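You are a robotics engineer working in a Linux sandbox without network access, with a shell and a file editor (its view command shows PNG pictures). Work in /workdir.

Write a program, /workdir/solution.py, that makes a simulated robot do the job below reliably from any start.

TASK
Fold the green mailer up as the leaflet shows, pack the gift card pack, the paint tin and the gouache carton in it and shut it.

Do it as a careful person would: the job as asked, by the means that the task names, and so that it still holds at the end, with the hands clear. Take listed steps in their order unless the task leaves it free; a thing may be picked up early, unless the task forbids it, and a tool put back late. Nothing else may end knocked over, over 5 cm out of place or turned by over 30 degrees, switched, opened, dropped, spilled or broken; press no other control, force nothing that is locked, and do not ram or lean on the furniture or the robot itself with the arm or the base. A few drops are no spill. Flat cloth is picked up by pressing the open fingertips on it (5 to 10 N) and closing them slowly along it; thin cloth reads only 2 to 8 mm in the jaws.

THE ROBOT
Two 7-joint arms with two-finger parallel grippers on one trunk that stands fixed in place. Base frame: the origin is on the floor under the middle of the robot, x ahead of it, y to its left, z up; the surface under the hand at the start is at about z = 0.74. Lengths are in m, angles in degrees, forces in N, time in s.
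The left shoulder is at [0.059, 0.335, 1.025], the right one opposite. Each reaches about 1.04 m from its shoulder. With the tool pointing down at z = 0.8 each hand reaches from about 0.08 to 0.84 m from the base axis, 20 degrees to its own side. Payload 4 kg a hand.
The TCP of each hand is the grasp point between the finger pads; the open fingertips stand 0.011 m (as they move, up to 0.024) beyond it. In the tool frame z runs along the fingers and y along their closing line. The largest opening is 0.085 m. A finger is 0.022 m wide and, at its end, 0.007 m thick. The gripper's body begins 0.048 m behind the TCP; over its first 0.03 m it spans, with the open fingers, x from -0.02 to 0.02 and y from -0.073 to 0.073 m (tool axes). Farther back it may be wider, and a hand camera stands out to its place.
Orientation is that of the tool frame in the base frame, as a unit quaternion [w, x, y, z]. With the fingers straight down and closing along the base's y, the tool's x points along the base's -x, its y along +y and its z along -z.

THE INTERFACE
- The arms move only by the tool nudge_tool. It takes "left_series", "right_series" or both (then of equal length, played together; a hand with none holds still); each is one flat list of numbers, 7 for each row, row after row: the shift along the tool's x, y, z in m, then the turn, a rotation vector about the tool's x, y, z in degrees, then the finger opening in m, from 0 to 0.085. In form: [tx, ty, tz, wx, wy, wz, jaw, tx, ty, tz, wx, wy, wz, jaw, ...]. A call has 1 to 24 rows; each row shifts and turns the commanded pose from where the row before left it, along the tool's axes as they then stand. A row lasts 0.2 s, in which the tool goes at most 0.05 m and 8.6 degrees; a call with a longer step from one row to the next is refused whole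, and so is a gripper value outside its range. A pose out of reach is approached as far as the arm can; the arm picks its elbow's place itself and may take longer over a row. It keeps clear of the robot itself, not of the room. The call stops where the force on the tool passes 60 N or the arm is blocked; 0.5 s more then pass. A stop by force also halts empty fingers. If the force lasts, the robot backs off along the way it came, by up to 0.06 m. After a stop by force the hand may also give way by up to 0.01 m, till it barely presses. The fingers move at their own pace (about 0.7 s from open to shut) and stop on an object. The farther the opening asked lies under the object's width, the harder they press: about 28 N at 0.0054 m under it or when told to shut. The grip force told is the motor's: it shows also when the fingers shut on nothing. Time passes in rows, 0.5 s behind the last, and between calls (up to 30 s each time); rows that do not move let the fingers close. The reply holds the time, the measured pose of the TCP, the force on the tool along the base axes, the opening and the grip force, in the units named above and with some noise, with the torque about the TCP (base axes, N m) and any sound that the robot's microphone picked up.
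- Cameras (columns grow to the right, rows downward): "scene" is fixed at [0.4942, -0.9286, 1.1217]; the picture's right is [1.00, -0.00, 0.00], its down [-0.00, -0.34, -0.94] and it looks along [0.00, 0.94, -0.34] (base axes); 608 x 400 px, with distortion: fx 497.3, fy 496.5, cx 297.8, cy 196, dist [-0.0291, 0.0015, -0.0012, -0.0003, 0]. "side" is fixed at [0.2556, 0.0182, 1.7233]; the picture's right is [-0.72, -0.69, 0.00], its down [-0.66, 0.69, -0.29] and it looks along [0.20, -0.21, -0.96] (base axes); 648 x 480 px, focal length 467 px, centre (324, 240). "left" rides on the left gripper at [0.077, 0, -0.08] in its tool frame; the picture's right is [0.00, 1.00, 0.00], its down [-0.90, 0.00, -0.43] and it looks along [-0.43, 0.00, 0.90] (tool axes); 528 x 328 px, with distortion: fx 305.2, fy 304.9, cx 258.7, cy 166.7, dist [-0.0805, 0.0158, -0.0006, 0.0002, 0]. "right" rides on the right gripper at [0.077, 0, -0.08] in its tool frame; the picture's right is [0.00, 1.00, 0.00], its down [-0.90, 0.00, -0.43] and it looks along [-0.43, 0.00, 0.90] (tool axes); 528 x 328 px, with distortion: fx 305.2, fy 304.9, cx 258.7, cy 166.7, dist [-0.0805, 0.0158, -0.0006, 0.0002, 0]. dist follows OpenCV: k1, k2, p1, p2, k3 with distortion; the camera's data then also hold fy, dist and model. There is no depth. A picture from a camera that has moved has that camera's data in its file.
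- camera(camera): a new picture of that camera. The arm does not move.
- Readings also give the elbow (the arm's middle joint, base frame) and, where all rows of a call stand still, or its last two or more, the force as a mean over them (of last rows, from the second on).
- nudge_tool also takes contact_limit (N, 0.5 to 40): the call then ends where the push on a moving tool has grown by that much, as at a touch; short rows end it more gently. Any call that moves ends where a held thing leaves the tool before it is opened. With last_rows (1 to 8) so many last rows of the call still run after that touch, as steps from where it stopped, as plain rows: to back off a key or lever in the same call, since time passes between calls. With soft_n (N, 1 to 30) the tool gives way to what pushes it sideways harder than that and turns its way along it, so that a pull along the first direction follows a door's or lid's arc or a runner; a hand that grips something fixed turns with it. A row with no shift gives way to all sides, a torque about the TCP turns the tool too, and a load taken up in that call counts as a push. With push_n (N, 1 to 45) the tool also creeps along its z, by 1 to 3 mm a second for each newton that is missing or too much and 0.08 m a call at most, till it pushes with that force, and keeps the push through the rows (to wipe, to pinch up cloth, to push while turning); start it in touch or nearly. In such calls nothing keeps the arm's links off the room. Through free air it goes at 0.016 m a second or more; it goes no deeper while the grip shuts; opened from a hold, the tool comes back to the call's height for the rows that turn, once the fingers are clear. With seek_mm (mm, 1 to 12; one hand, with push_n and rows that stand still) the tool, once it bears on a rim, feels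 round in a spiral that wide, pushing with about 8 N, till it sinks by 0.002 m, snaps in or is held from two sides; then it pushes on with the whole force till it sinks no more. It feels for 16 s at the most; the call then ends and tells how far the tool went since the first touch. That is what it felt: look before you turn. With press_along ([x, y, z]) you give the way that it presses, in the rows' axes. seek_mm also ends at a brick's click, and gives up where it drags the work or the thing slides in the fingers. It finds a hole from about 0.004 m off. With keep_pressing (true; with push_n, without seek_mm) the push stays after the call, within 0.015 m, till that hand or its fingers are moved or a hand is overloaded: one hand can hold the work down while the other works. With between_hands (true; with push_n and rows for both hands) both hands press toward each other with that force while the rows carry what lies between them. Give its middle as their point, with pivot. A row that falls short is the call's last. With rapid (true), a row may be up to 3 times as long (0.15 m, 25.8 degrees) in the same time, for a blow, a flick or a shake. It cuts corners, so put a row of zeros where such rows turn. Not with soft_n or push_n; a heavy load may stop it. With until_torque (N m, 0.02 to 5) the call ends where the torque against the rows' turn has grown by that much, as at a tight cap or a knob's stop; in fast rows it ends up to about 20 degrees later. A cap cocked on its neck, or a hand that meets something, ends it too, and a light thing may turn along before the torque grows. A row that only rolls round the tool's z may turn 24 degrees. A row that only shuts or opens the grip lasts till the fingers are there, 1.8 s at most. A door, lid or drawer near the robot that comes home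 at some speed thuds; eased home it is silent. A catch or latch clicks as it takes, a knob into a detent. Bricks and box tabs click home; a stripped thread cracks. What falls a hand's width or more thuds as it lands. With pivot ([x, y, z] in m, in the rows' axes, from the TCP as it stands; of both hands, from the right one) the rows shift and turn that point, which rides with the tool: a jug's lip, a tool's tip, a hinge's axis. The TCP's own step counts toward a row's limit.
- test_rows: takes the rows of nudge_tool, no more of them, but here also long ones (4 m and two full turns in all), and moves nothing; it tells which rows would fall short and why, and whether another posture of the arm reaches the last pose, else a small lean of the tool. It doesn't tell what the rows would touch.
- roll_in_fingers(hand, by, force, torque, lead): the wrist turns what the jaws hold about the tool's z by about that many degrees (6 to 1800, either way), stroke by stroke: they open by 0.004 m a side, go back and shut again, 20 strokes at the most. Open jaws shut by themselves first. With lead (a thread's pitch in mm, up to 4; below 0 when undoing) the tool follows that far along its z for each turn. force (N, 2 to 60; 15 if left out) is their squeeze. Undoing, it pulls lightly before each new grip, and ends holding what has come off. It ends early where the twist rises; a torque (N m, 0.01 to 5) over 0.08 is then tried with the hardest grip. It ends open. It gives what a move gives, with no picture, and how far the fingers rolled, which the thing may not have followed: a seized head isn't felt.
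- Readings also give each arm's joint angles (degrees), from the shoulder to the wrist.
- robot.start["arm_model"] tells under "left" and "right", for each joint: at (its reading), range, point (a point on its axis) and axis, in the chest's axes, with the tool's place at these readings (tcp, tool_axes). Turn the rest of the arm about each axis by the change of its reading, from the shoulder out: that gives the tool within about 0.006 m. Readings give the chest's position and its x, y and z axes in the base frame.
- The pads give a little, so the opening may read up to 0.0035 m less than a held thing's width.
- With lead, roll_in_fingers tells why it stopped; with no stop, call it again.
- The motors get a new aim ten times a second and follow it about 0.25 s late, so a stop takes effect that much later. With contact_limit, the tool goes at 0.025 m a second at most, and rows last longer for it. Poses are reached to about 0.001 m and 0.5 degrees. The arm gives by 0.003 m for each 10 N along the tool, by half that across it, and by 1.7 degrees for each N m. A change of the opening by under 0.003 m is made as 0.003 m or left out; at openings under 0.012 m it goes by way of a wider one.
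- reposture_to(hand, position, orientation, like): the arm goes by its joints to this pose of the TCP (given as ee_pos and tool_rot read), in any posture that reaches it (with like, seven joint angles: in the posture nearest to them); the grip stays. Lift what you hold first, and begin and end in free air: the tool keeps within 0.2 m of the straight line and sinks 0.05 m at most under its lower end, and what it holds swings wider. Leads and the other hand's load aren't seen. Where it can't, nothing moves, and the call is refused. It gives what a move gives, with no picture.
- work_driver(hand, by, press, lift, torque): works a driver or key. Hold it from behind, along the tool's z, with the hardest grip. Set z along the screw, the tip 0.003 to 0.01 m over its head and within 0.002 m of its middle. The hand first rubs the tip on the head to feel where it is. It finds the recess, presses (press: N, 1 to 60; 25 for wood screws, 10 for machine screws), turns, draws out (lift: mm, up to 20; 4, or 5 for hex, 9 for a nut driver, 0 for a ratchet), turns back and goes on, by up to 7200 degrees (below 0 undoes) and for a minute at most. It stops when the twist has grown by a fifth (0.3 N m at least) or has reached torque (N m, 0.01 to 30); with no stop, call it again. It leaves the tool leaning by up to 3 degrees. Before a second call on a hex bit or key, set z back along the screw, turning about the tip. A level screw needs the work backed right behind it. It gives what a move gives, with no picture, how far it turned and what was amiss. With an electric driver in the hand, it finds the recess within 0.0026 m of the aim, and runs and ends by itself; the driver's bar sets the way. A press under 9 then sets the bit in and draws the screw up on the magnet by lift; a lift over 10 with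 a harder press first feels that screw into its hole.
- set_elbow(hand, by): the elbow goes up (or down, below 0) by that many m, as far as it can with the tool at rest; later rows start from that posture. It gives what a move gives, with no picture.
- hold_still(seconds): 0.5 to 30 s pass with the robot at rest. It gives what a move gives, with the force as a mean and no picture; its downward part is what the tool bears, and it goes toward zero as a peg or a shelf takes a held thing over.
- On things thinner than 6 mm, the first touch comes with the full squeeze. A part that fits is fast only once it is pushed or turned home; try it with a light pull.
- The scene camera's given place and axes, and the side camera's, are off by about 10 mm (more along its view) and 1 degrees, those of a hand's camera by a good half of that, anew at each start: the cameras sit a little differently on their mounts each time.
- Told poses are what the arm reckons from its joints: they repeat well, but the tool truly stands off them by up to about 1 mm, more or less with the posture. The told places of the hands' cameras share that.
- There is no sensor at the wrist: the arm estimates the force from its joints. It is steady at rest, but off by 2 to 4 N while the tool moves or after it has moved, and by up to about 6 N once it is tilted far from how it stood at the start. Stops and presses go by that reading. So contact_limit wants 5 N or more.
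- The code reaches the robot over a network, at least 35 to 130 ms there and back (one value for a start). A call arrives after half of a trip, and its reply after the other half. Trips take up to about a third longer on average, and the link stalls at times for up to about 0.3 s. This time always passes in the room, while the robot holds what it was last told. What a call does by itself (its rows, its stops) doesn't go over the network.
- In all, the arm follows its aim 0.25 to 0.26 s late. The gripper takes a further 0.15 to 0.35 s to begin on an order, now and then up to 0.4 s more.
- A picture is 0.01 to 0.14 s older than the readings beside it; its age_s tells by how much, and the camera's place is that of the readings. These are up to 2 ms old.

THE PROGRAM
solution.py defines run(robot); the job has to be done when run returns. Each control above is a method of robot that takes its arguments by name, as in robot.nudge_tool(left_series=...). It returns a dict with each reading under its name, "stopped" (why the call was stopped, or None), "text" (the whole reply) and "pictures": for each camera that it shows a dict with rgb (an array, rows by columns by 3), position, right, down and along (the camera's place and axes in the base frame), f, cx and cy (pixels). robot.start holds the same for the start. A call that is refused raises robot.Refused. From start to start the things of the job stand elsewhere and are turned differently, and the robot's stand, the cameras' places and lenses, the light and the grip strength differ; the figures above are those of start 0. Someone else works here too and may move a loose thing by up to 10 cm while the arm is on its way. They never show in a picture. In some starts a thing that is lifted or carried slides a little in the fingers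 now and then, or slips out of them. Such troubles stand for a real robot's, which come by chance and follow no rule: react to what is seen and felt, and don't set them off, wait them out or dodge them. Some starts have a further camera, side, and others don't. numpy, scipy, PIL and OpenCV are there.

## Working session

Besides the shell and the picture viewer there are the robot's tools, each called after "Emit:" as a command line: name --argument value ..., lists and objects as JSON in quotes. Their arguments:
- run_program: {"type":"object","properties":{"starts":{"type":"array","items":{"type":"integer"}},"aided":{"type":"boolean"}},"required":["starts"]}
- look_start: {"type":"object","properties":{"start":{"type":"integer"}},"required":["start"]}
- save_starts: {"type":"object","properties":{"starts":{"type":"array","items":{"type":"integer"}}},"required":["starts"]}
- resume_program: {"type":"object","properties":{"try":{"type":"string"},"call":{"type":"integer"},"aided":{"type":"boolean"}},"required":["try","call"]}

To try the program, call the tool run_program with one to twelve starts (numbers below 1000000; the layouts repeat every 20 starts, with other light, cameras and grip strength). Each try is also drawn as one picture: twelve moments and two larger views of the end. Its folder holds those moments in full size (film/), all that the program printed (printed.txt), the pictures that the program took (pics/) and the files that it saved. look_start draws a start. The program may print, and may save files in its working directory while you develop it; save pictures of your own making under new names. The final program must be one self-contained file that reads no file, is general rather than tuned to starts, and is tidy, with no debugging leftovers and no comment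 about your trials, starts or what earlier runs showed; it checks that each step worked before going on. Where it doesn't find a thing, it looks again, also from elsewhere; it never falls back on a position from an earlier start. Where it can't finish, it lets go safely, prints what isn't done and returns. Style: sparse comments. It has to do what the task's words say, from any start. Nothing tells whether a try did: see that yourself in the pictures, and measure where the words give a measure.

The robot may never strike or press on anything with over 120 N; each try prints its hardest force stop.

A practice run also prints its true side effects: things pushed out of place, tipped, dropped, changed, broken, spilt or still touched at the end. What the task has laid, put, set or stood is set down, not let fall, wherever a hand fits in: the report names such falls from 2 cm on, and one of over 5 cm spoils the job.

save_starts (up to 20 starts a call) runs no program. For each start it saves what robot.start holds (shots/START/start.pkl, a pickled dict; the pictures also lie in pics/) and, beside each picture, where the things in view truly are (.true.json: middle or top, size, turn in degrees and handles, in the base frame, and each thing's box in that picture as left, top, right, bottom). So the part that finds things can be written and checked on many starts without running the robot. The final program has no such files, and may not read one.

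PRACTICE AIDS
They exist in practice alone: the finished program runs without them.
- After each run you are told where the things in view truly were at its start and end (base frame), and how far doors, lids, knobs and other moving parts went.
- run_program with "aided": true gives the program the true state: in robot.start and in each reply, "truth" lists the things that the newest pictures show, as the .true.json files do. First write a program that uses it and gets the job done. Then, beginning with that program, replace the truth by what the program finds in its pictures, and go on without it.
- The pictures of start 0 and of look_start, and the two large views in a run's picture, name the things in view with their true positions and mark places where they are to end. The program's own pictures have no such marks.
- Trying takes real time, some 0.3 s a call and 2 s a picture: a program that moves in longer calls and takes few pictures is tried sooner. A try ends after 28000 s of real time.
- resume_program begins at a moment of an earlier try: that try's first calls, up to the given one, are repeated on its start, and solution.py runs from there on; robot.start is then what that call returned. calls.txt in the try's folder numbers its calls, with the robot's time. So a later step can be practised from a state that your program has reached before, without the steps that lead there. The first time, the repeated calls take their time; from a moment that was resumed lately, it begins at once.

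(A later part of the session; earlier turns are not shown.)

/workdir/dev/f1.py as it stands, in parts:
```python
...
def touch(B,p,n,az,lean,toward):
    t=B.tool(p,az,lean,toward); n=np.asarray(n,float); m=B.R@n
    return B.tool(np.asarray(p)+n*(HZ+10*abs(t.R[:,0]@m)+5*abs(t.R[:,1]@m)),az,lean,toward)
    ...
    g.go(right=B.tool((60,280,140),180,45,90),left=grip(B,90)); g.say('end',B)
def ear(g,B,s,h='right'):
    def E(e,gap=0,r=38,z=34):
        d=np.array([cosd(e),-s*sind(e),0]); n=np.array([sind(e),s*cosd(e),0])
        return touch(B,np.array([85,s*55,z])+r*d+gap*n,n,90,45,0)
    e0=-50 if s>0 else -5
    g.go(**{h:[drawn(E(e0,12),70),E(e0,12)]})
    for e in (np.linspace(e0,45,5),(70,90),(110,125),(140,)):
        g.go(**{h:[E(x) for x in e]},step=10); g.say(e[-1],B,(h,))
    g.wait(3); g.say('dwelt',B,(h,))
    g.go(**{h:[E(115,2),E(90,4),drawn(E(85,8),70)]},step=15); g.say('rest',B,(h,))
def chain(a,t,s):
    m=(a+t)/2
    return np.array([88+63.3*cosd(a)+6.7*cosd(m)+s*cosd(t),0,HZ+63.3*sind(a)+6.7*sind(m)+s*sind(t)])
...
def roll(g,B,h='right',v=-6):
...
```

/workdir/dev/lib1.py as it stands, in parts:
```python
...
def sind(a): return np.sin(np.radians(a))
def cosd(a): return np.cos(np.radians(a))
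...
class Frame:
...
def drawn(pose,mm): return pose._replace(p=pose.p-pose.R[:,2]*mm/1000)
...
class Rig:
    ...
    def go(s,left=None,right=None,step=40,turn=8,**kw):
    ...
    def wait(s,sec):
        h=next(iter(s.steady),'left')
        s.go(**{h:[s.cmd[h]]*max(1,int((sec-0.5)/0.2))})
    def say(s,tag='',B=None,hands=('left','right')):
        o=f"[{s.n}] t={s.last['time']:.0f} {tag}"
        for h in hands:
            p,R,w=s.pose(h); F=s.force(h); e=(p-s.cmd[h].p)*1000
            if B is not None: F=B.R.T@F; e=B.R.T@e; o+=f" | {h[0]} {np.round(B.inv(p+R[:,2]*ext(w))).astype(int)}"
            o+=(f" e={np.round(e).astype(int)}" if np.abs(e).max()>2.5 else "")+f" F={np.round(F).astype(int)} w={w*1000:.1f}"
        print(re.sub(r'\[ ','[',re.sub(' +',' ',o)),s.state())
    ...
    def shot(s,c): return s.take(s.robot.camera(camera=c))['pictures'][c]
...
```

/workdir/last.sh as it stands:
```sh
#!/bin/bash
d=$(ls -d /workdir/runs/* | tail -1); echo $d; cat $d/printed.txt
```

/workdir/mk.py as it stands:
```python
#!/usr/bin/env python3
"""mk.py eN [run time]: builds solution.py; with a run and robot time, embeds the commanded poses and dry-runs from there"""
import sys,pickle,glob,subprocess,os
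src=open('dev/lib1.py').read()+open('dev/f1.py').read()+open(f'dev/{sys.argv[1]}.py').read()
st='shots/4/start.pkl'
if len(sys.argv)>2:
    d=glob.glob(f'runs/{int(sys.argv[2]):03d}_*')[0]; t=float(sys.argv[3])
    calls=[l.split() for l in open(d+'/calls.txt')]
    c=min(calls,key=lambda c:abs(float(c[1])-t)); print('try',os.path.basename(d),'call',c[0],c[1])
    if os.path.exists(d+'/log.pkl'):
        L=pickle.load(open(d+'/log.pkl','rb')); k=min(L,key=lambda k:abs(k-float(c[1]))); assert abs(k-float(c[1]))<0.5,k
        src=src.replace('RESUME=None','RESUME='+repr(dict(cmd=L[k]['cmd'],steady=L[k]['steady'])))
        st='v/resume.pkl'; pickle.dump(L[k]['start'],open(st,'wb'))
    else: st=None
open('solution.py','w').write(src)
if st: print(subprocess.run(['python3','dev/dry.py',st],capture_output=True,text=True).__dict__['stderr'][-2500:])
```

```bash
cd /workdir && cat runs/027_start4/printed.txt | cut -c1-260; ls runs/027_start4 runs/027_start4/pics runs/026_start4/pics; cat runs/026_start4/printed.txt | cut -c1-260; ls start0/pics pics
```

```text
[2] t=65 148 | r [-2 13 37] e=[-2 4 5] F=[2 7 12] w=0.0 [0.415, -0.146, 0.741] -176 0 bw=138 fw=72 lbe=-2 l=-26 rbe=-2
[3] t=67 156 | r [-2 9 32] e=[-2 2 8] F=[1 4 18] w=0.0 [0.415, -0.146, 0.741] -176 0 bw=144 fw=72 lbe=-16 l=-35 rbe=-16
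[4] t=69 164 | r [-2 6 29] e=[-2 2 10] F=[1 4 23] w=0.0 [0.415, -0.146, 0.741] -176 0 bw=149 fw=72 lbe=-28 l=-42 rbe=-28
[5] t=72 170 | r [-2 4 26] e=[-2 1 12] F=[1 4 26] w=0.0 [0.415, -0.146, 0.741] -176 0 bw=153 fw=73 lbe=-44 l=-48 rbe=-44
[6] t=74 175 | r [-2 2 19] e=[-2 -1 10] F=[0 1 21] w=0.0 [0.415, -0.146, 0.741] -176 0 bw=161 fw=73 lbe=-72 l=-59 rbe=-72
[7] t=79 dwelt | l [-63 -68 35] e=[0 -3 -1] F=[-2 -3 0] w=3.2 | r [-2 2 19] e=[-2 -1 9] F=[0 1 20] w=0.0 [0.415, -0.146, 0.741] -176 0 bw=162 fw=73 lbe=-76 l=-60 rbe=-76
[9] t=83 rest | l [-62 -65 35] F=[0 1 0] w=2.8 | r [-1 87 46] F=[1 -2 0] w=0.0 [0.415, -0.151, 0.742] -175 0 bw=92 fw=72 lbe=-41 l=-30 rbe=-41
[10] t=84 end | l [-62 -54 37] F=[-1 0 0] w=2.8 | r [60 281 140] F=[0 -2 -1] w=0.0 [0.415, -0.15, 0.742] -175 0 bw=90 fw=90 lbe=-41 l=-30
[11] t=88 carried | l [-62 -55 37] F=[-1 2 1] w=2.8 | r [280 60 131] F=[-1 0 -2] w=0.0 [0.419, -0.212, 0.742] -90 1 bw=90 fw=90 lbe=-41 l=-30
[13] t=92 45.0 | r [124 39 35] e=[4 3 1] F=[2 6 1] w=0.0 [0.417, -0.212, 0.743] -91 1 bw=109 fw=91 low=1 rbe=19 row=-5 rwt=3
[14] t=94 90 | r [105 28 38] e=[15 10 4] F=[16 15 7] w=0.0 [0.411, -0.209, 0.746] -92 3 fw=92 low=3 l=-29 rbe=20 row=-11 rwt=8
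[15] t=95 125 | r [89 31 39] e=[17 12 6] F=[18 17 10] w=0.0 [0.409, -0.207, 0.746] -92 3 fw=93 low=3 l=-29 rbe=20 row=-11 rwt=8
[16] t=96 140 | r [73 29 35] e=[10 6 1] F=[11 7 9] w=0.0 [0.411, -0.207, 0.742] -92 0 bw=133 fw=92 l=-45 rbe=-1 rwt=1
[17] t=98 dwelt | r [66 25 36] e=[3 3 2] F=[4 4 2] w=0.0 [0.413, -0.21, 0.741] -91 0 bw=137 fw=91 l=-50 rbe=-5 rwt=1
[18] t=101 rest | r [152 19 84] F=[0 0 -1] w=0.0 [0.42, -0.211, 0.742] -90 0 bw=92 fw=89 rwt=1
[20] t=104 45.0 | r [121 -35 34] F=[0 -3 -1] w=0.0 [0.421, -0.21, 0.742] -89 0 bw=90 fw=89 lbe=-41 rfe=38 rwt=1
[21] t=106 90 | r [91 -17 34] F=[-1 -1 2] w=0.0 [0.421, -0.211, 0.742] -89 0 bw=90 fw=89 rfe=86 rwt=1
[22] t=107 125 | r [73 -17 34] F=[0 0 -1] w=0.0 [0.42, -0.211, 0.742] -90 1 bw=90 fw=89 rfe=122 rwt=1
[23] t=108 140 | r [64 -21 34] F=[0 2 0] w=0.0 [0.42, -0.211, 0.742] -90 1 bw=90 fw=89 rfe=139 rwt=1
[24] t=111 dwelt | r [64 -22 34] F=[-1 2 0] w=0.0 [0.42, -0.212, 0.742] -90 0 bw=89 fw=89 rfe=139 rwt=1
[25] t=113 rest | r [153 -19 83] F=[-1 1 -3] w=0.0 [0.42, -0.212, 0.742] -90 0 bw=89 fw=89 rfe=78 rwt=1
[28] t=116 rolled | l [-70 -53 44] e=[1 0 3] F=[2 1 4] w=3.2 | r [251 -6 20] F=[-1 1 -1] w=0.0 [0.42, -0.209, 0.757] -90 7 bw=88 fw=90 lbe=-41 low=3 lwt=4 rwt=1
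   q [40.0, 46.1, -22.8, 89.6, 16.9, 39.8, 22.9] [-58.1, 66.0, -14.4, 83.5, -23.5, 78.4, 61.2]
[29] t=117 under | l [-70 -53 44] e=[1 0 3] F=[2 1 5] w=3.2 | r [192 -5 20] F=[-1 2 0] w=0.0 [0.42, -0.209, 0.757] -90 7 bw=88 fw=90 lbe=-41 low=3 lwt=4 rfe=78 row=2 rwt=1
[31] t=118 down | l [-64 -53 38] F=[-1 0 2] w=2.8 | r [191 -5 35] F=[-1 0 -2] w=0.0 [0.42, -0.214, 0.747] -90 3 bw=88 fw=89 lbe=-41 low=3 lwt=1 rfe=78 riw=14 row=3 rwt=23
[32] t=119 (25, 41) | r [191 -5 54] F=[0 0 -2] w=0.0 [0.42, -0.214, 0.747] -90 3 bw=88 fw=90 lbe=-41 low=3 lwt=1 rfe=78 riw=13 row=3 rwt=35
[33] t=120 (40, 58) | r [172 -6 78] F=[0 0 -2] w=0.0 [0.42, -0.213, 0.746] -90 3 bw=88 fw=90 lbe=-41 low=3 lwt=1 rfe=78 riw=12 row=3 rwt=59
[34] t=122 (55, 77) | r [143 -5 98] F=[0 0 -2] w=0.0 [0.42, -0.213, 0.745] -90 2 bw=88 fw=90 low=2 lwt=1 rfe=78 rwt=28
[35] t=124 (70, 100) | r [108 -5 108] F=[-1 0 -2] w=0.0 [0.42, -0.213, 0.746] -90 3 bw=88 fw=90 low=3 lwt=1 rfe=78 rwt=28
[36] t=125 (82, 122) | r [86 -5 91] F=[-1 -1 -2] w=29.9 [0.42, -0.213, 0.746] -90 3 bw=88 fw=90 low=3 lwt=1 rfe=78 rwt=28
[37] t=127 (88, 142, 40, 50) | l [-65 -53 37] F=[1 -1 1] w=2.8 | r [75 -6 74] F=[-1 0 0] w=56.8 [0.42, -0.213, 0.746] -90 3 bw=88 fw=90 low=3 lwt=1 rfe=80 rwt=28
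[38] t=129 (90, 162, 40, 47) | l [-65 -53 37] F=[0 0 1] w=2.8 | r [70 -5 65] F=[-1 -1 0] w=56.8 [0.42, -0.213, 0.746] -90 3 bw=88 fw=90 low=3 lwt=1 rfe=81 rwt=28
[39] t=130 (90, 185, 40, 43) | l [-65 -53 37] F=[1 0 1] w=2.8 | r [68 -5 55] F=[-1 1 1] w=52.0 [0.42, -0.213, 0.746] -90 3 bw=88 fw=90 low=3 lwt=1 rfe=82 rwt=28
[40] t=131 (90, 205, 40, 40) | l [-65 -53 37] F=[1 0 0] w=2.8 | r [70 -5 46] F=[-1 0 0] w=45.3 [0.42, -0.213, 0.746] -90 3 bw=88 fw=90 low=3 lwt=1 rfe=82 rwt=28
[41] t=132 (90, 222, 40, 37) | l [-65 -53 37] F=[1 0 0] w=2.8 | r [72 -6 39] F=[0 0 0] w=38.0 [0.42, -0.213, 0.746] -90 3 bw=88 fw=90 low=3 lwt=1 rfe=83 rwt=28
[42] t=133 (90, 240, 40, 32) | l [-65 -53 37] F=[1 0 0] w=2.8 | r [77 -5 33] F=[0 1 0] w=29.2 [0.42, -0.213, 0.746] -90 3 bw=88 fw=90 low=3 lwt=1 rfe=84 rwt=28
[43] t=134 (90, 250, 40, 29) | l [-65 -53 37] F=[1 0 0] w=2.8 | r [80 -5 29] F=[1 1 1] w=23.2 [0.42, -0.213, 0.746] -90 3 bw=88 fw=90 low=3 lwt=1 rfe=84 rwt=28
[44] t=136 (90, 260, 40, 27) | l [-65 -53 37] F=[1 0 0] w=2.8 | r [82 -6 27] F=[-2 0 1] w=16.1 [0.42, -0.213, 0.746] -90 3 bw=88 fw=90 low=3 lwt=1 rfe=87 rwt=28
[45] t=137 9 | r [86 -6 27] F=[0 -1 1] w=8.5 [0.42, -0.213, 0.746] -90 3 bw=88 fw=90 low=3 lwt=1 rfe=85 rwt=28
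[46] t=138 shut | r [86 -6 27] F=[-4 0 0] w=3.7 [0.419, -0.214, 0.745] -90 2 bw=88 fw=89 low=2 lwt=1 rfe=89 rwt=28
[49] t=140 pushed | r [85 -6 24] F=[-3 0 0] w=3.2 [0.42, -0.213, 0.744] -90 1 bw=88 fw=90 low=2 lwt=1 rfe=89 rwt=28
[50] t=141 open | r [86 -5 26] F=[0 -1 1] w=40.0 [0.42, -0.213, 0.745] -90 2 bw=88 fw=90 low=2 lwt=1 rfe=78 rwt=28
runs/026_start4/pics:
066_scene.json
066_scene.png
070_scene.json
070_scene.png
078_scene.json
078_scene.png
089_scene.json
089_scene.png
090_right.json
090_right.png

runs/027_start4:
calls.txt
film
film.png
log.pkl
pics
printed.txt
solution.py

runs/027_start4/pics:
046_scene.json
046_scene.png
070_scene.json
070_scene.png
074_scene.json
074_scene.png
094_scene.json
094_scene.png
095_right.json
095_right.png
098_right.json
098_right.png
[2] t=85 45 | r [121 38 34] F=[-1 1 -2] w=0.0 [0.417, -0.213, 0.742] -91 0 fw=90 lbe=-12 rbe=34
[3] t=86 90 | r [90 19 35] F=[-2 0 -2] w=0.0 [0.418, -0.211, 0.742] -91 0 bw=92 fw=90 rbe=87 rwt=1
[4] t=87 125 | r [72 19 35] F=[3 -1 -2] w=0.0 [0.419, -0.211, 0.742] -90 0 bw=88 fw=90 rbe=122 rwt=1
[5] t=88 140 | r [64 23 35] F=[1 0 0] w=0.0 [0.419, -0.211, 0.742] -90 0 bw=81 fw=90 l=-20 rbe=133 rwt=1
[6] t=91 dwelt | r [64 23 35] F=[1 1 0] w=0.0 [0.419, -0.211, 0.742] -90 0 bw=80 fw=90 rbe=132 rwt=1
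[7] t=93 rest | r [153 19 85] F=[-1 1 -2] w=0.0 [0.419, -0.212, 0.742] -90 0 fw=90 lbe=-12 rbe=74 rwt=1
[9] t=97 45 | r [119 -34 34] F=[-1 -1 -2] w=0.0 [0.42, -0.211, 0.742] -90 0 bw=78 fw=90 lbe=-12 rbe=74 rfe=42 rwt=1
[10] t=98 90 | r [90 -15 35] F=[-1 0 -2] w=0.0 [0.42, -0.211, 0.742] -90 0 fw=90 lbe=-12 rbe=74 rfe=88 rwt=1
[11] t=99 125 | r [72 -17 35] F=[2 1 -1] w=0.0 [0.419, -0.211, 0.742] -90 0 bw=78 fw=90 rbe=74 rfe=122 rwt=1
[12] t=100 140 | r [64 -21 35] F=[0 0 -2] w=0.0 [0.419, -0.212, 0.742] -90 0 bw=78 fw=90 rbe=74 rfe=139 rwt=1
[13] t=103 dwelt | r [64 -21 35] F=[0 0 -1] w=0.0 [0.419, -0.212, 0.742] -90 0 bw=78 fw=90 rbe=74 rfe=138 rwt=1
[14] t=105 rest | r [152 -17 84] F=[-1 -2 -2] w=0.0 [0.419, -0.212, 0.742] -90 0 fw=90 lbe=-12 rbe=74 rfe=77 rwt=1
[17] t=108 rolled | l [-70 -53 43] e=[1 1 3] F=[4 1 4] w=3.2 | r [251 -5 20] F=[-1 2 -1] w=0.0 [0.419, -0.209, 0.756] -90 7 bw=78 fw=90 lbe=-12 low=3 lwt=4 rfe=77 rwt=1
   q [40.1, 46.0, -22.7, 89.9, 17.1, 39.4, 22.6] [-57.9, 66.1, -14.2, 83.3, -23.7, 78.7, 61.5]
[18] t=109 under | l [-70 -54 43] e=[1 0 3] F=[4 0 5] w=2.8 | r [191 -5 20] F=[0 1 0] w=0.0 [0.419, -0.209, 0.756] -90 7 bw=78 fw=89 lbe=-12 low=3 lwt=4 rbe=74 rfe=77 riw=1 row=3 rwt=1
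[20] t=110 down | l [-64 -54 38] F=[-1 -1 2] w=2.8 | r [191 -5 36] F=[0 0 -1] w=0.0 [0.42, -0.212, 0.742] -90 0 bw=78 fw=89 lbe=-12 lwt=1 rbe=74 rfe=77 riw=8 row=18 rwt=9
[21] t=111 (25, 41) | r [189 -5 53] F=[-3 -1 -2] w=0.0 [0.42, -0.213, 0.742] -90 1 bw=78 fw=88 lbe=-12 lwt=1 rbe=74 rfe=78 riw=8 row=25 rwt=9
[22] t=113 (35, 59) | r [173 -5 73] F=[0 0 -1] w=0.0 [0.42, -0.212, 0.742] -90 0 bw=78 fw=89 lbe=-12 lwt=1 rbe=74 rfe=83 riw=8 row=37 rwt=9
[23] t=114 (45, 81) | r [148 -5 90] F=[1 -1 -2] w=0.0 [0.42, -0.212, 0.742] -90 0 fw=89 lbe=-12 lwt=1 rbe=76 rfe=86 riw=7 row=53 rwt=8
[24] t=115 (52, 108) | r [120 -5 95] F=[0 -1 0] w=0.0 [0.42, -0.212, 0.742] -90 0 fw=90 lbe=-12 lwt=1 rbe=82 rfe=88 riw=6 row=69 rwt=7
[25] t=117 (56, 130) | r [106 -5 81] F=[0 1 -1] w=24.8 [0.42, -0.212, 0.742] -90 0 fw=90 lbe=-12 lwt=1 rbe=87 rfe=89 riw=5 row=82 rwt=6
[27] t=119 (58, 145, 45, 45) | r [100 -5 64] F=[-2 1 0] w=58.0 [0.419, -0.211, 0.742] -90 0 fw=90 lbe=-12 lwt=1 rbe=90 rfe=90 riw=5 row=90 rwt=7
[28] t=120 (75, 152, 43, 45) | r [85 -4 68] F=[3 1 0] w=58.9 [0.42, -0.21, 0.742] -90 0 bw=74 fw=90 lwt=1 rbe=91 rfe=90 riw=12 row=90 rwt=25
[29] t=122 (90, 160, 42, 45) | r [69 -5 67] F=[2 0 0] w=60.5 [0.42, -0.21, 0.742] -90 0 bw=74 fw=90 lwt=1 rbe=93 rfe=90 riw=11 row=90 rwt=42
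[30] t=123 (90, 185, 42, 43) | r [66 -5 57] F=[1 0 5] w=55.9 [0.42, -0.211, 0.742] -90 0 bw=74 fw=90 lwt=1 rbe=97 rfe=90 riw=22 row=90 rwt=62
[31] t=125 (90, 215, 42, 40) | r [68 -4 46] e=[0 2 3] F=[1 -2 7] w=46.0 [0.42, -0.211, 0.742] -90 0 bw=74 fw=90 lwt=1 rbe=96 rfe=90 riw=64 row=90 rwt=60
[32] t=126 (90, 240, 40, 32) | r [73 -5 42] e=[-2 1 9] F=[-1 -2 18] w=37.3 [0.42, -0.211, 0.742] -90 0 bw=74 fw=90 lwt=1 rbe=93 rfe=90 riw=98 row=90 rwt=52
[33] t=127 (90, 258, 38, 28) | r [75 -4 41] e=[-5 2 10] F=[-10 -5 25] w=37.5 [0.42, -0.212, 0.742] -90 0 bw=74 fw=89 lwt=1 rbe=89 rfe=89 riw=106 row=89 rwt=49
[34] t=128 9 | r [76 -3 40] e=[-8 2 11] F=[-14 -3 25] w=37.3 [0.421, -0.214, 0.742] -90 0 bw=74 fw=89 lwt=1 rbe=89 rfe=89 riw=109 row=89 rwt=47
[35] t=129 shut | r [77 -3 40] e=[-8 2 10] F=[-14 -3 24] w=37.3 [0.421, -0.214, 0.742] -90 0 bw=75 fw=89 lwt=1 rbe=89 rfe=89 riw=109 row=89 rwt=47
pics:

start0/pics:
000_left.json
000_left.png
000_right.json
000_right.png
000_scene.json
000_scene.png
000_side.json
000_side.png
```

View /workdir/runs/026_start4/film.png

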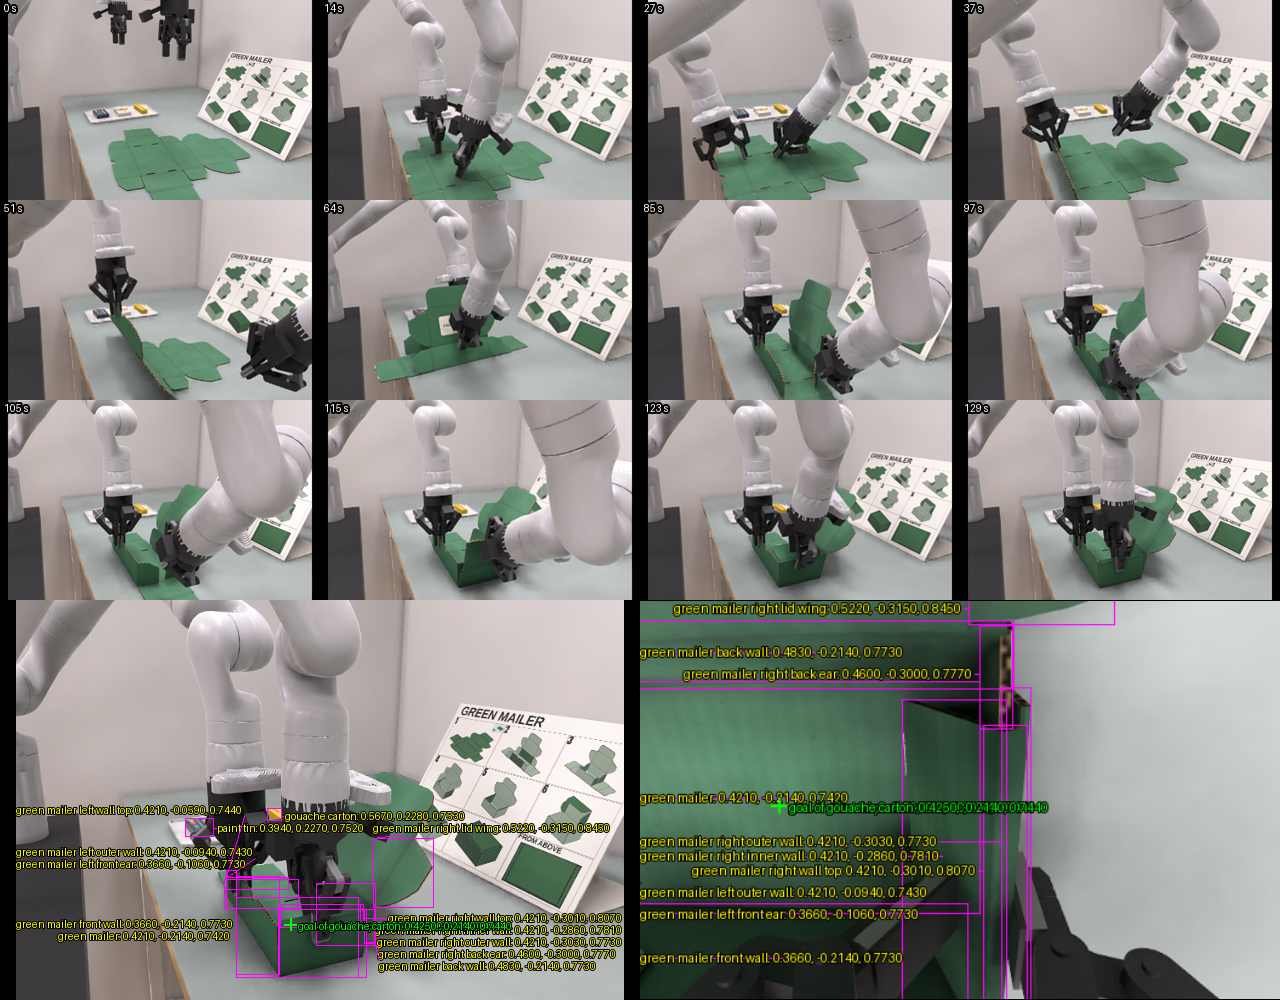

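```bash
cd /workdir && python3 - <<'E'
s=open('dev/f1.py').read()
a=s.index("def ear("); b=s.index("def chain(")
s=s[:a]+'''def ear(g,B,s,h='right',z=10,lean=52):
    def E(e,gap=0,r=40):
        d=np.array([cosd(e),-s*sind(e),0]); n=np.array([sind(e),s*cosd(e),0])
        return touch(B,np.array([85,s*55,z])+r*d+gap*n,n,90,lean,0)
    e0=-50 if s>0 else -5
    g.go(**{h:[drawn(E(e0,12),70),E(e0,12)]})
    for e in (np.linspace(e0,0,3),(20,),(45,),(70,),(90,),(110,125),(140,)):
        g.go(**{h:[E(x) for x in e]},step=6); g.say(e[-1],B,(h,))
    g.wait(3); g.say('dwelt',B,(h,))
    g.go(**{h:[E(115,2),E(90,4),drawn(E(85,8),70)]},step=15); g.say('rest',B,(h,))
'''+s[b:]
open('dev/f1.py','w').write(s)
E
cat > dev/e12.py <<'E'
def run(robot):
    g=Rig(robot); B=Frame(0.419,-0.212,-90)
    ear(g,B,1); ear(g,B,-1,z=30,lean=45); g.shot('scene')
    roll(g,B)
E
./mk.py e12 27 88
```

```text
try 027_start4 call 36 87.8
DRY 36 roll 203 g.go(right=fork(*f),step=4,turn=4); g.say(f,B) {'hands 19-13': 0.007}
DRY 37 roll 203 g.go(right=fork(*f),step=4,turn=4); g.say(f,B) {'hands 19-13': -0.004}
```

Emit:
resume_program --try "027_start4" --call 36 --aided true

```text
start 4: the program ran to its end; ended at 152 s after 46 calls; force stops 0; side effects: mailer front is still touched; picture: runs/028_start4/film.png
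truly, at the start (base frame, m): green mailer middle [0.453, -0.18, 0.741], turned -98.0 degrees; gift card pack middle [0.484, 0.228, 0.752], turned -92.0 degrees; green mailer inside top [0.457, -0.181, 0.743], turned -98.0 degrees; paint tin middle [0.394, 0.227, 0.752], turned -87.0 degrees; gouache carton middle [0.567, 0.228, 0.753], turned -88.0 degrees; green mailer back wall middle [0.538, -0.192, 0.741], turned to -0.0 degrees (shut 90.0, open 0.0); green mailer left back ear middle [0.551, -0.084, 0.741], turned to 0.0 degrees (shut 90.0, open 0.0); goods tray middle [0.479, 0.228, 0.745], turned -90.0 degrees; green mailer left outer wall middle [0.469, -0.061, 0.741], turned to -0.0 degrees (shut 90.0, open 0.0); green mailer lid middle [0.621, -0.203, 0.741], turned to -0.0 degrees (shut 90.0, open 0.0); green mailer left lid wing middle [0.635, -0.104, 0.741], turned to 0.0 degrees (shut 90.0, open 0.0); green mailer left wall top middle [0.474, -0.027, 0.741], turned to 0.0 degrees (shut 90.0, open 0.0); green mailer right back ear middle [0.522, -0.299, 0.741], turned to 0.0 degrees (shut 90.0, open 0.0); green mailer front wall middle [0.369, -0.169, 0.741], turned to 0.0 degrees (shut 90.0, open 0.0); green mailer left inner wall middle [0.479, 0.007, 0.741], turned to 0.0 degrees (shut 90.0, open 0.0); green mailer left front ear middle [0.385, -0.061, 0.741], turned to -0.0 degrees (shut 90.0, open 0.0)
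truly, at the end (base frame, m): green mailer middle [0.42, -0.212, 0.742], turned -90.0 degrees; gift card pack middle [0.484, 0.228, 0.752], turned -92.0 degrees; green mailer inside top [0.424, -0.212, 0.743], turned -90.0 degrees; paint tin middle [0.394, 0.227, 0.752], turned -87.0 degrees; gouache carton middle [0.567, 0.228, 0.753], turned -88.0 degrees; green mailer right wall top middle [0.42, -0.297, 0.806], turned to 69.4 degrees (shut 90.0, open 0.0); green mailer right inner wall middle [0.42, -0.293, 0.776], turned to 109.4 degrees (shut 90.0, open 0.0); green mailer right outer wall middle [0.42, -0.3, 0.773], turned to 89.9 degrees (shut 90.0, open 0.0); green mailer right front ear middle [0.39, -0.297, 0.772], turned to 89.5 degrees (shut 90.0, open 0.0); green mailer right back ear middle [0.453, -0.297, 0.774], turned to 89.5 degrees (shut 90.0, open 0.0); green mailer left front ear middle [0.366, -0.103, 0.772], turned to 0.0 degrees (shut 90.0, open 0.0); green mailer front wall middle [0.366, -0.212, 0.773], turned to 89.6 degrees (shut 90.0, open 0.0); green mailer left outer wall middle [0.42, -0.092, 0.742], turned to 0.6 degrees (shut 90.0, open 0.0); green mailer back wall middle [0.477, -0.212, 0.773], turned to 83.9 degrees (shut 90.0, open 0.0); green mailer right lid wing middle [0.511, -0.312, 0.847], turned to 0.3 degrees (shut 90.0, open 0.0); green mailer left wall top middle [0.42, -0.057, 0.743], turned to 1.2 degrees (shut 90.0, open 0.0)
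truly, parts that move: green mailer back wall turns from 90 (shut) to 0 (open) degrees: -0 at the start, -0 to 161.7 on the way, 83.9 at the end; green mailer left back ear turns from 90 (shut) to 0 (open) degrees: 0 at the start, -75.6 to 0.1 on the way, -41.3 at the end; green mailer left outer wall turns from 90 (shut) to 0 (open) degrees: -0 at the start, -0 to 2.8 on the way, 0.6 at the end; green mailer lid turns from 90 (shut) to 0 (open) degrees: -0 at the start, -59.6 to 4.9 on the way, -29.7 at the end; green mailer left lid wing turns from 90 (shut) to 0 (open) degrees: 0 at the start, 0 to 0.1 on the way, 0.1 at the end; green mailer left wall top turns from 90 (shut) to 0 (open) degrees: 0 at the start, 0 to 4.1 on the way, 1.2 at the end; green mailer right back ear turns from 90 (shut) to 0 (open) degrees: 0 at the start, -75.6 to 138.4 on the way, 89.5 at the end; green mailer front wall turns from 90 (shut) to 0 (open) degrees: 0 at the start, 0 to 104.2 on the way, 89.6 at the end
130 (40, 58) | r [170 -5 79] F=[-1 1 -2] w=0.0 [0.42, -0.212, 0.742] -90 0 bw=84 fw=89 lwt=1 rbe=79 rfe=84 riw=8 row=40 rwt=9
[29] t=132 (55, 77) | r [142 -5 99] F=[1 1 -2] w=0.0 [0.42, -0.212, 0.742] -90 0 bw=82 fw=89 lwt=1 rbe=82 rfe=87 riw=8 row=57 rwt=8
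[30] t=133 (70, 100) | r [107 -5 108] F=[-1 2 -1] w=0.0 [0.42, -0.212, 0.742] -90 0 bw=82 fw=90 lwt=1 rbe=86 rfe=88 riw=6 row=76 rwt=7
[31] t=135 (82, 122) | r [85 -4 92] F=[1 -1 0] w=29.9 [0.42, -0.212, 0.742] -90 0 bw=82 fw=90 lwt=1 rbe=90 rfe=90 riw=9 row=90 rwt=11
[32] t=137 (88, 142, 40, 50) | l [-64 -53 37] F=[-1 0 1] w=2.8 | r [74 -4 74] F=[1 0 1] w=57.3 [0.42, -0.212, 0.742] -90 0 bw=82 fw=90 lwt=1 rbe=90 rfe=90 riw=13 row=90 rwt=33
[33] t=138 (90, 162, 40, 47) | l [-64 -53 37] F=[0 1 0] w=2.8 | r [68 -4 67] F=[-1 0 2] w=57.3 [0.42, -0.212, 0.742] -90 0 bw=82 fw=90 lwt=1 rbe=90 rfe=90 riw=13 row=90 rwt=54
[34] t=140 (90, 185, 40, 43) | l [-65 -53 37] F=[0 1 0] w=2.8 | r [66 -3 57] e=[0 3 1] F=[-2 0 3] w=52.4 [0.42, -0.211, 0.742] -90 0 bw=82 fw=90 lwt=1 rbe=90 rfe=90 riw=14 row=90 rwt=74
[35] t=141 (90, 205, 40, 40) | l [-64 -53 37] F=[2 1 0] w=2.8 | r [67 -4 47] F=[-2 0 3] w=46.0 [0.42, -0.212, 0.742] -90 0 bw=82 fw=90 lwt=1 rbe=90 rfe=90 riw=29 row=90 rwt=81
[36] t=142 (90, 222, 40, 37) | l [-64 -53 37] F=[0 0 0] w=2.8 | r [70 -4 41] F=[-2 -1 4] w=37.3 [0.42, -0.212, 0.742] -90 0 bw=83 fw=90 lwt=1 rbe=90 rfe=90 riw=42 row=90 rwt=86
[37] t=143 (90, 240, 40, 32) | l [-64 -53 37] F=[1 1 0] w=2.8 | r [75 -4 34] F=[0 2 4] w=29.7 [0.42, -0.212, 0.742] -90 0 bw=84 fw=90 lwt=1 rbe=90 rfe=90 riw=59 row=90 rwt=89
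[38] t=144 (90, 250, 40, 29) | l [-65 -53 37] F=[-2 0 0] w=2.8 | r [79 -4 31] F=[1 0 3] w=22.8 [0.42, -0.211, 0.742] -90 0 bw=84 fw=90 lwt=1 rbe=90 rfe=90 riw=72 row=90 rwt=90
[39] t=146 (90, 260, 40, 27) | l [-65 -54 36] F=[-1 0 -1] w=2.8 | r [81 -5 30] e=[0 1 3] F=[3 0 8] w=22.3 [0.42, -0.212, 0.741] -90 0 bw=84 fw=90 lwt=1 rbe=90 rfe=91 riw=81 row=90 rwt=84
[40] t=148 9 | r [83 -4 30] F=[-2 0 6] w=14.5 [0.42, -0.213, 0.742] -90 0 bw=84 fw=90 lwt=1 rbe=89 rfe=89 riw=98 row=89 rwt=74
[41] t=149 shut | r [84 -4 30] F=[1 -1 6] w=9.2 [0.42, -0.212, 0.742] -90 0 bw=84 fw=90 lwt=1 rbe=90 rfe=90 riw=110 row=90 rwt=70
[44] t=150 pushed | r [84 -4 30] e=[-1 2 6] F=[2 -3 16] w=9.2 [0.42, -0.212, 0.742] -90 0 bw=84 fw=90 lwt=1 rbe=90 rfe=90 riw=110 row=90 rwt=70
[45] t=152 open | r [84 -4 32] e=[-1 2 6] F=[-1 0 -1] w=40.0 [0.42, -0.212, 0.742] -90 0 bw=84 fw=90 lwt=1 rbe=90 rfe=90 riw=109 row=90 rwt=69
```

```bash
cd /workdir && ./last.sh | cut -c1-220 | head -32; ls runs/028_start4/pics; python3 - <<'E'
import cv2,glob,numpy as np
f=sorted(glob.glob('/workdir/runs/028_start4/pics/*.png'))[-3:]
im=[cv2.imread(x) for x in f]
a=cv2.resize(im[0][180:400,150:400],None,fx=3,fy=3,interpolation=cv2.INTER_CUBIC)
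b=cv2.resize(im[2],None,fx=2,fy=2,interpolation=cv2.INTER_CUBIC)
H=max(a.shape[0],b.shape[0]); o=np.zeros((H,a.shape[1]+b.shape[1],3),np.uint8); o[:a.shape[0],:a.shape[1]]=a; o[:b.shape[0],a.shape[1]:]=b
cv2.imwrite('/workdir/v/a.png',o)
E
```

```text
/workdir/runs/028_start4
[2] t=92 0.0 | r [125 67 10] F=[-3 2 0] w=0.0 [0.42, -0.212, 0.742] -90 0 bw=91 fw=90 rbe=-1
[3] t=93 20 | r [127 54 10] F=[-2 1 -1] w=0.0 [0.42, -0.212, 0.742] -90 0 bw=91 fw=90 rbe=18
[4] t=95 45 | r [121 36 10] F=[-1 1 -1] w=0.0 [0.42, -0.212, 0.742] -90 0 bw=91 fw=90 rbe=43
[5] t=96 70 | r [106 21 10] F=[0 0 0] w=0.0 [0.419, -0.212, 0.742] -90 0 bw=91 fw=90 rbe=68
[6] t=97 90 | r [90 17 11] F=[0 0 -2] w=0.0 [0.42, -0.212, 0.742] -90 0 bw=90 fw=90 rbe=88
[7] t=99 125 | r [69 18 10] F=[0 0 -1] w=0.0 [0.421, -0.211, 0.742] -90 0 bw=90 fw=90 rbe=124
[8] t=100 140 | r [61 23 11] F=[0 1 -2] w=0.0 [0.421, -0.211, 0.742] -90 0 bw=89 fw=89 rbe=138
[9] t=102 dwelt | r [61 23 11] F=[-1 0 -2] w=0.0 [0.421, -0.211, 0.742] -90 0 bw=87 fw=89 rbe=138
[10] t=105 rest | r [157 18 54] F=[-2 0 -1] w=0.0 [0.42, -0.212, 0.742] -90 0 bw=87 fw=90 rbe=77
[12] t=108 0.0 | r [124 -65 30] F=[-1 1 0] w=0.0 [0.42, -0.212, 0.742] -90 0 bw=87 fw=90 lbe=-41 rbe=77
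[13] t=109 20 | r [126 -52 30] F=[-1 -1 0] w=0.0 [0.422, -0.211, 0.742] -89 0 bw=87 fw=89 lbe=-41 rbe=77 rfe=14
[14] t=111 45 | r [120 -34 31] F=[-1 -2 -1] w=0.0 [0.422, -0.211, 0.742] -89 0 bw=87 fw=89 lbe=-41 rbe=77 rfe=41
[15] t=112 70 | r [106 -19 31] F=[0 0 -2] w=0.0 [0.421, -0.211, 0.742] -90 0 bw=87 fw=90 rbe=77 rfe=67
[16] t=113 90 | r [89 -14 31] F=[0 1 -2] w=0.0 [0.421, -0.211, 0.742] -90 0 bw=87 fw=89 rbe=77 rfe=88
[17] t=115 125 | r [69 -15 30] F=[2 1 1] w=0.0 [0.42, -0.212, 0.742] -90 0 bw=87 fw=90 rbe=77 rfe=126
[18] t=116 140 | r [60 -19 30] F=[-1 1 -1] w=0.0 [0.42, -0.212, 0.742] -90 0 bw=87 fw=90 rbe=77 rfe=141
[19] t=119 dwelt | r [60 -19 31] F=[-1 2 -1] w=0.0 [0.42, -0.212, 0.742] -90 0 bw=87 fw=90 rbe=77 rfe=141
[20] t=122 rest | r [150 -15 79] F=[0 0 -1] w=0.0 [0.42, -0.212, 0.742] -90 0 bw=87 fw=90 rbe=77 rfe=79
[23] t=125 rolled | l [-70 -53 44] e=[1 0 3] F=[3 1 4] w=2.8 | r [250 -5 20] F=[-1 0 0] w=0.0 [0.42, -0.21, 0.756] -90 7 bw=87 fw=90 lbe=-41 low=3 lwt=4
   q [40.1, 45.9, -22.7, 90.0, 17.0, 39.2, 22.7] [-57.9, 66.0, -14.4, 83.5, -23.6, 78.6, 61.2]
[24] t=126 under | l [-70 -53 44] e=[1 0 3] F=[2 1 5] w=2.8 | r [190 -4 20] F=[-1 0 -2] w=0.0 [0.42, -0.21, 0.757] -90 7 bw=87 fw=90 lbe=-41 low=3 lwt=4 rbe=77 rfe=79 riw=1 row=3 rwt=1
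[26] t=128 down | l [-64 -53 38] F=[0 1 2] w=2.8 | r [190 -5 36] F=[0 0 -3] w=0.0 [0.42, -0.211, 0.742] -90 0 bw=86 fw=90 lbe=-41 lwt=1 rbe=77 rfe=79 riw=7 row=20 rwt=9
[27] t=129 (25, 41) | r [189 -5 54] F=[-1 0 -2] w=0.0 [0.42, -0.212, 0.742] -90 1 bw=86 fw=89 lbe=-41 lwt=1 rbe=77 rfe=80 riw=7 row=26 rwt=8
[28] t=130 (40, 58) | r [170 -5 79] F=[-1 1 -2] w=0.0 [0.42, -0.212, 0.742] -90 0 bw=84 fw=89 lwt=1 rbe=79 rfe=84 riw=8 row=40 rwt=9
[29] t=132 (55, 77) | r [142 -5 99] F=[1 1 -2] w=0.0 [0.42, -0.212, 0.742] -90 0 bw=82 fw=89 lwt=1 rbe=82 rfe=87 riw=8 row=57 rwt=8
[30] t=133 (70, 100) | r [107 -5 108] F=[-1 2 -1] w=0.0 [0.42, -0.212, 0.742] -90 0 bw=82 fw=90 lwt=1 rbe=86 rfe=88 riw=6 row=76 rwt=7
[31] t=135 (82, 122) | r [85 -4 92] F=[1 -1 0] w=29.9 [0.42, -0.212, 0.742] -90 0 bw=82 fw=90 lwt=1 rbe=90 rfe=90 riw=9 row=90 rwt=11
[32] t=137 (88, 142, 40, 50) | l [-64 -53 37] F=[-1 0 1] w=2.8 | r [74 -4 74] F=[1 0 1] w=57.3 [0.42, -0.212, 0.742] -90 0 bw=82 fw=90 lwt=1 rbe=90 rfe=90 riw=13 row=90 rwt=33
[33] t=138 (90, 162, 40, 47) | l [-64 -53 37] F=[0 1 0] w=2.8 | r [68 -4 67] F=[-1 0 2] w=57.3 [0.42, -0.212, 0.742] -90 0 bw=82 fw=90 lwt=1 rbe=90 rfe=90 riw=13 row=90 rwt=54
[34] t=140 (90, 185, 40, 43) | l [-65 -53 37] F=[0 1 0] w=2.8 | r [66 -3 57] e=[0 3 1] F=[-2 0 3] w=52.4 [0.42, -0.211, 0.742] -90 0 bw=82 fw=90 lwt=1 rbe=90 rfe=90 riw=14 row=90 rwt=74
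[35] t=141 (90, 205, 40, 40) | l [-64 -53 37] F=[2 1 0] w=2.8 | r [67 -4 47] F=[-2 0 3] w=46.0 [0.42, -0.212, 0.742] -90 0 bw=82 fw=90 lwt=1 rbe=90 rfe=90 riw=29 row=90 rwt=81
079_scene.json
079_scene.png
083_scene.json
083_scene.png
103_scene.json
103_scene.png
104_right.json
104_right.png
107_right.json
107_right.png
```

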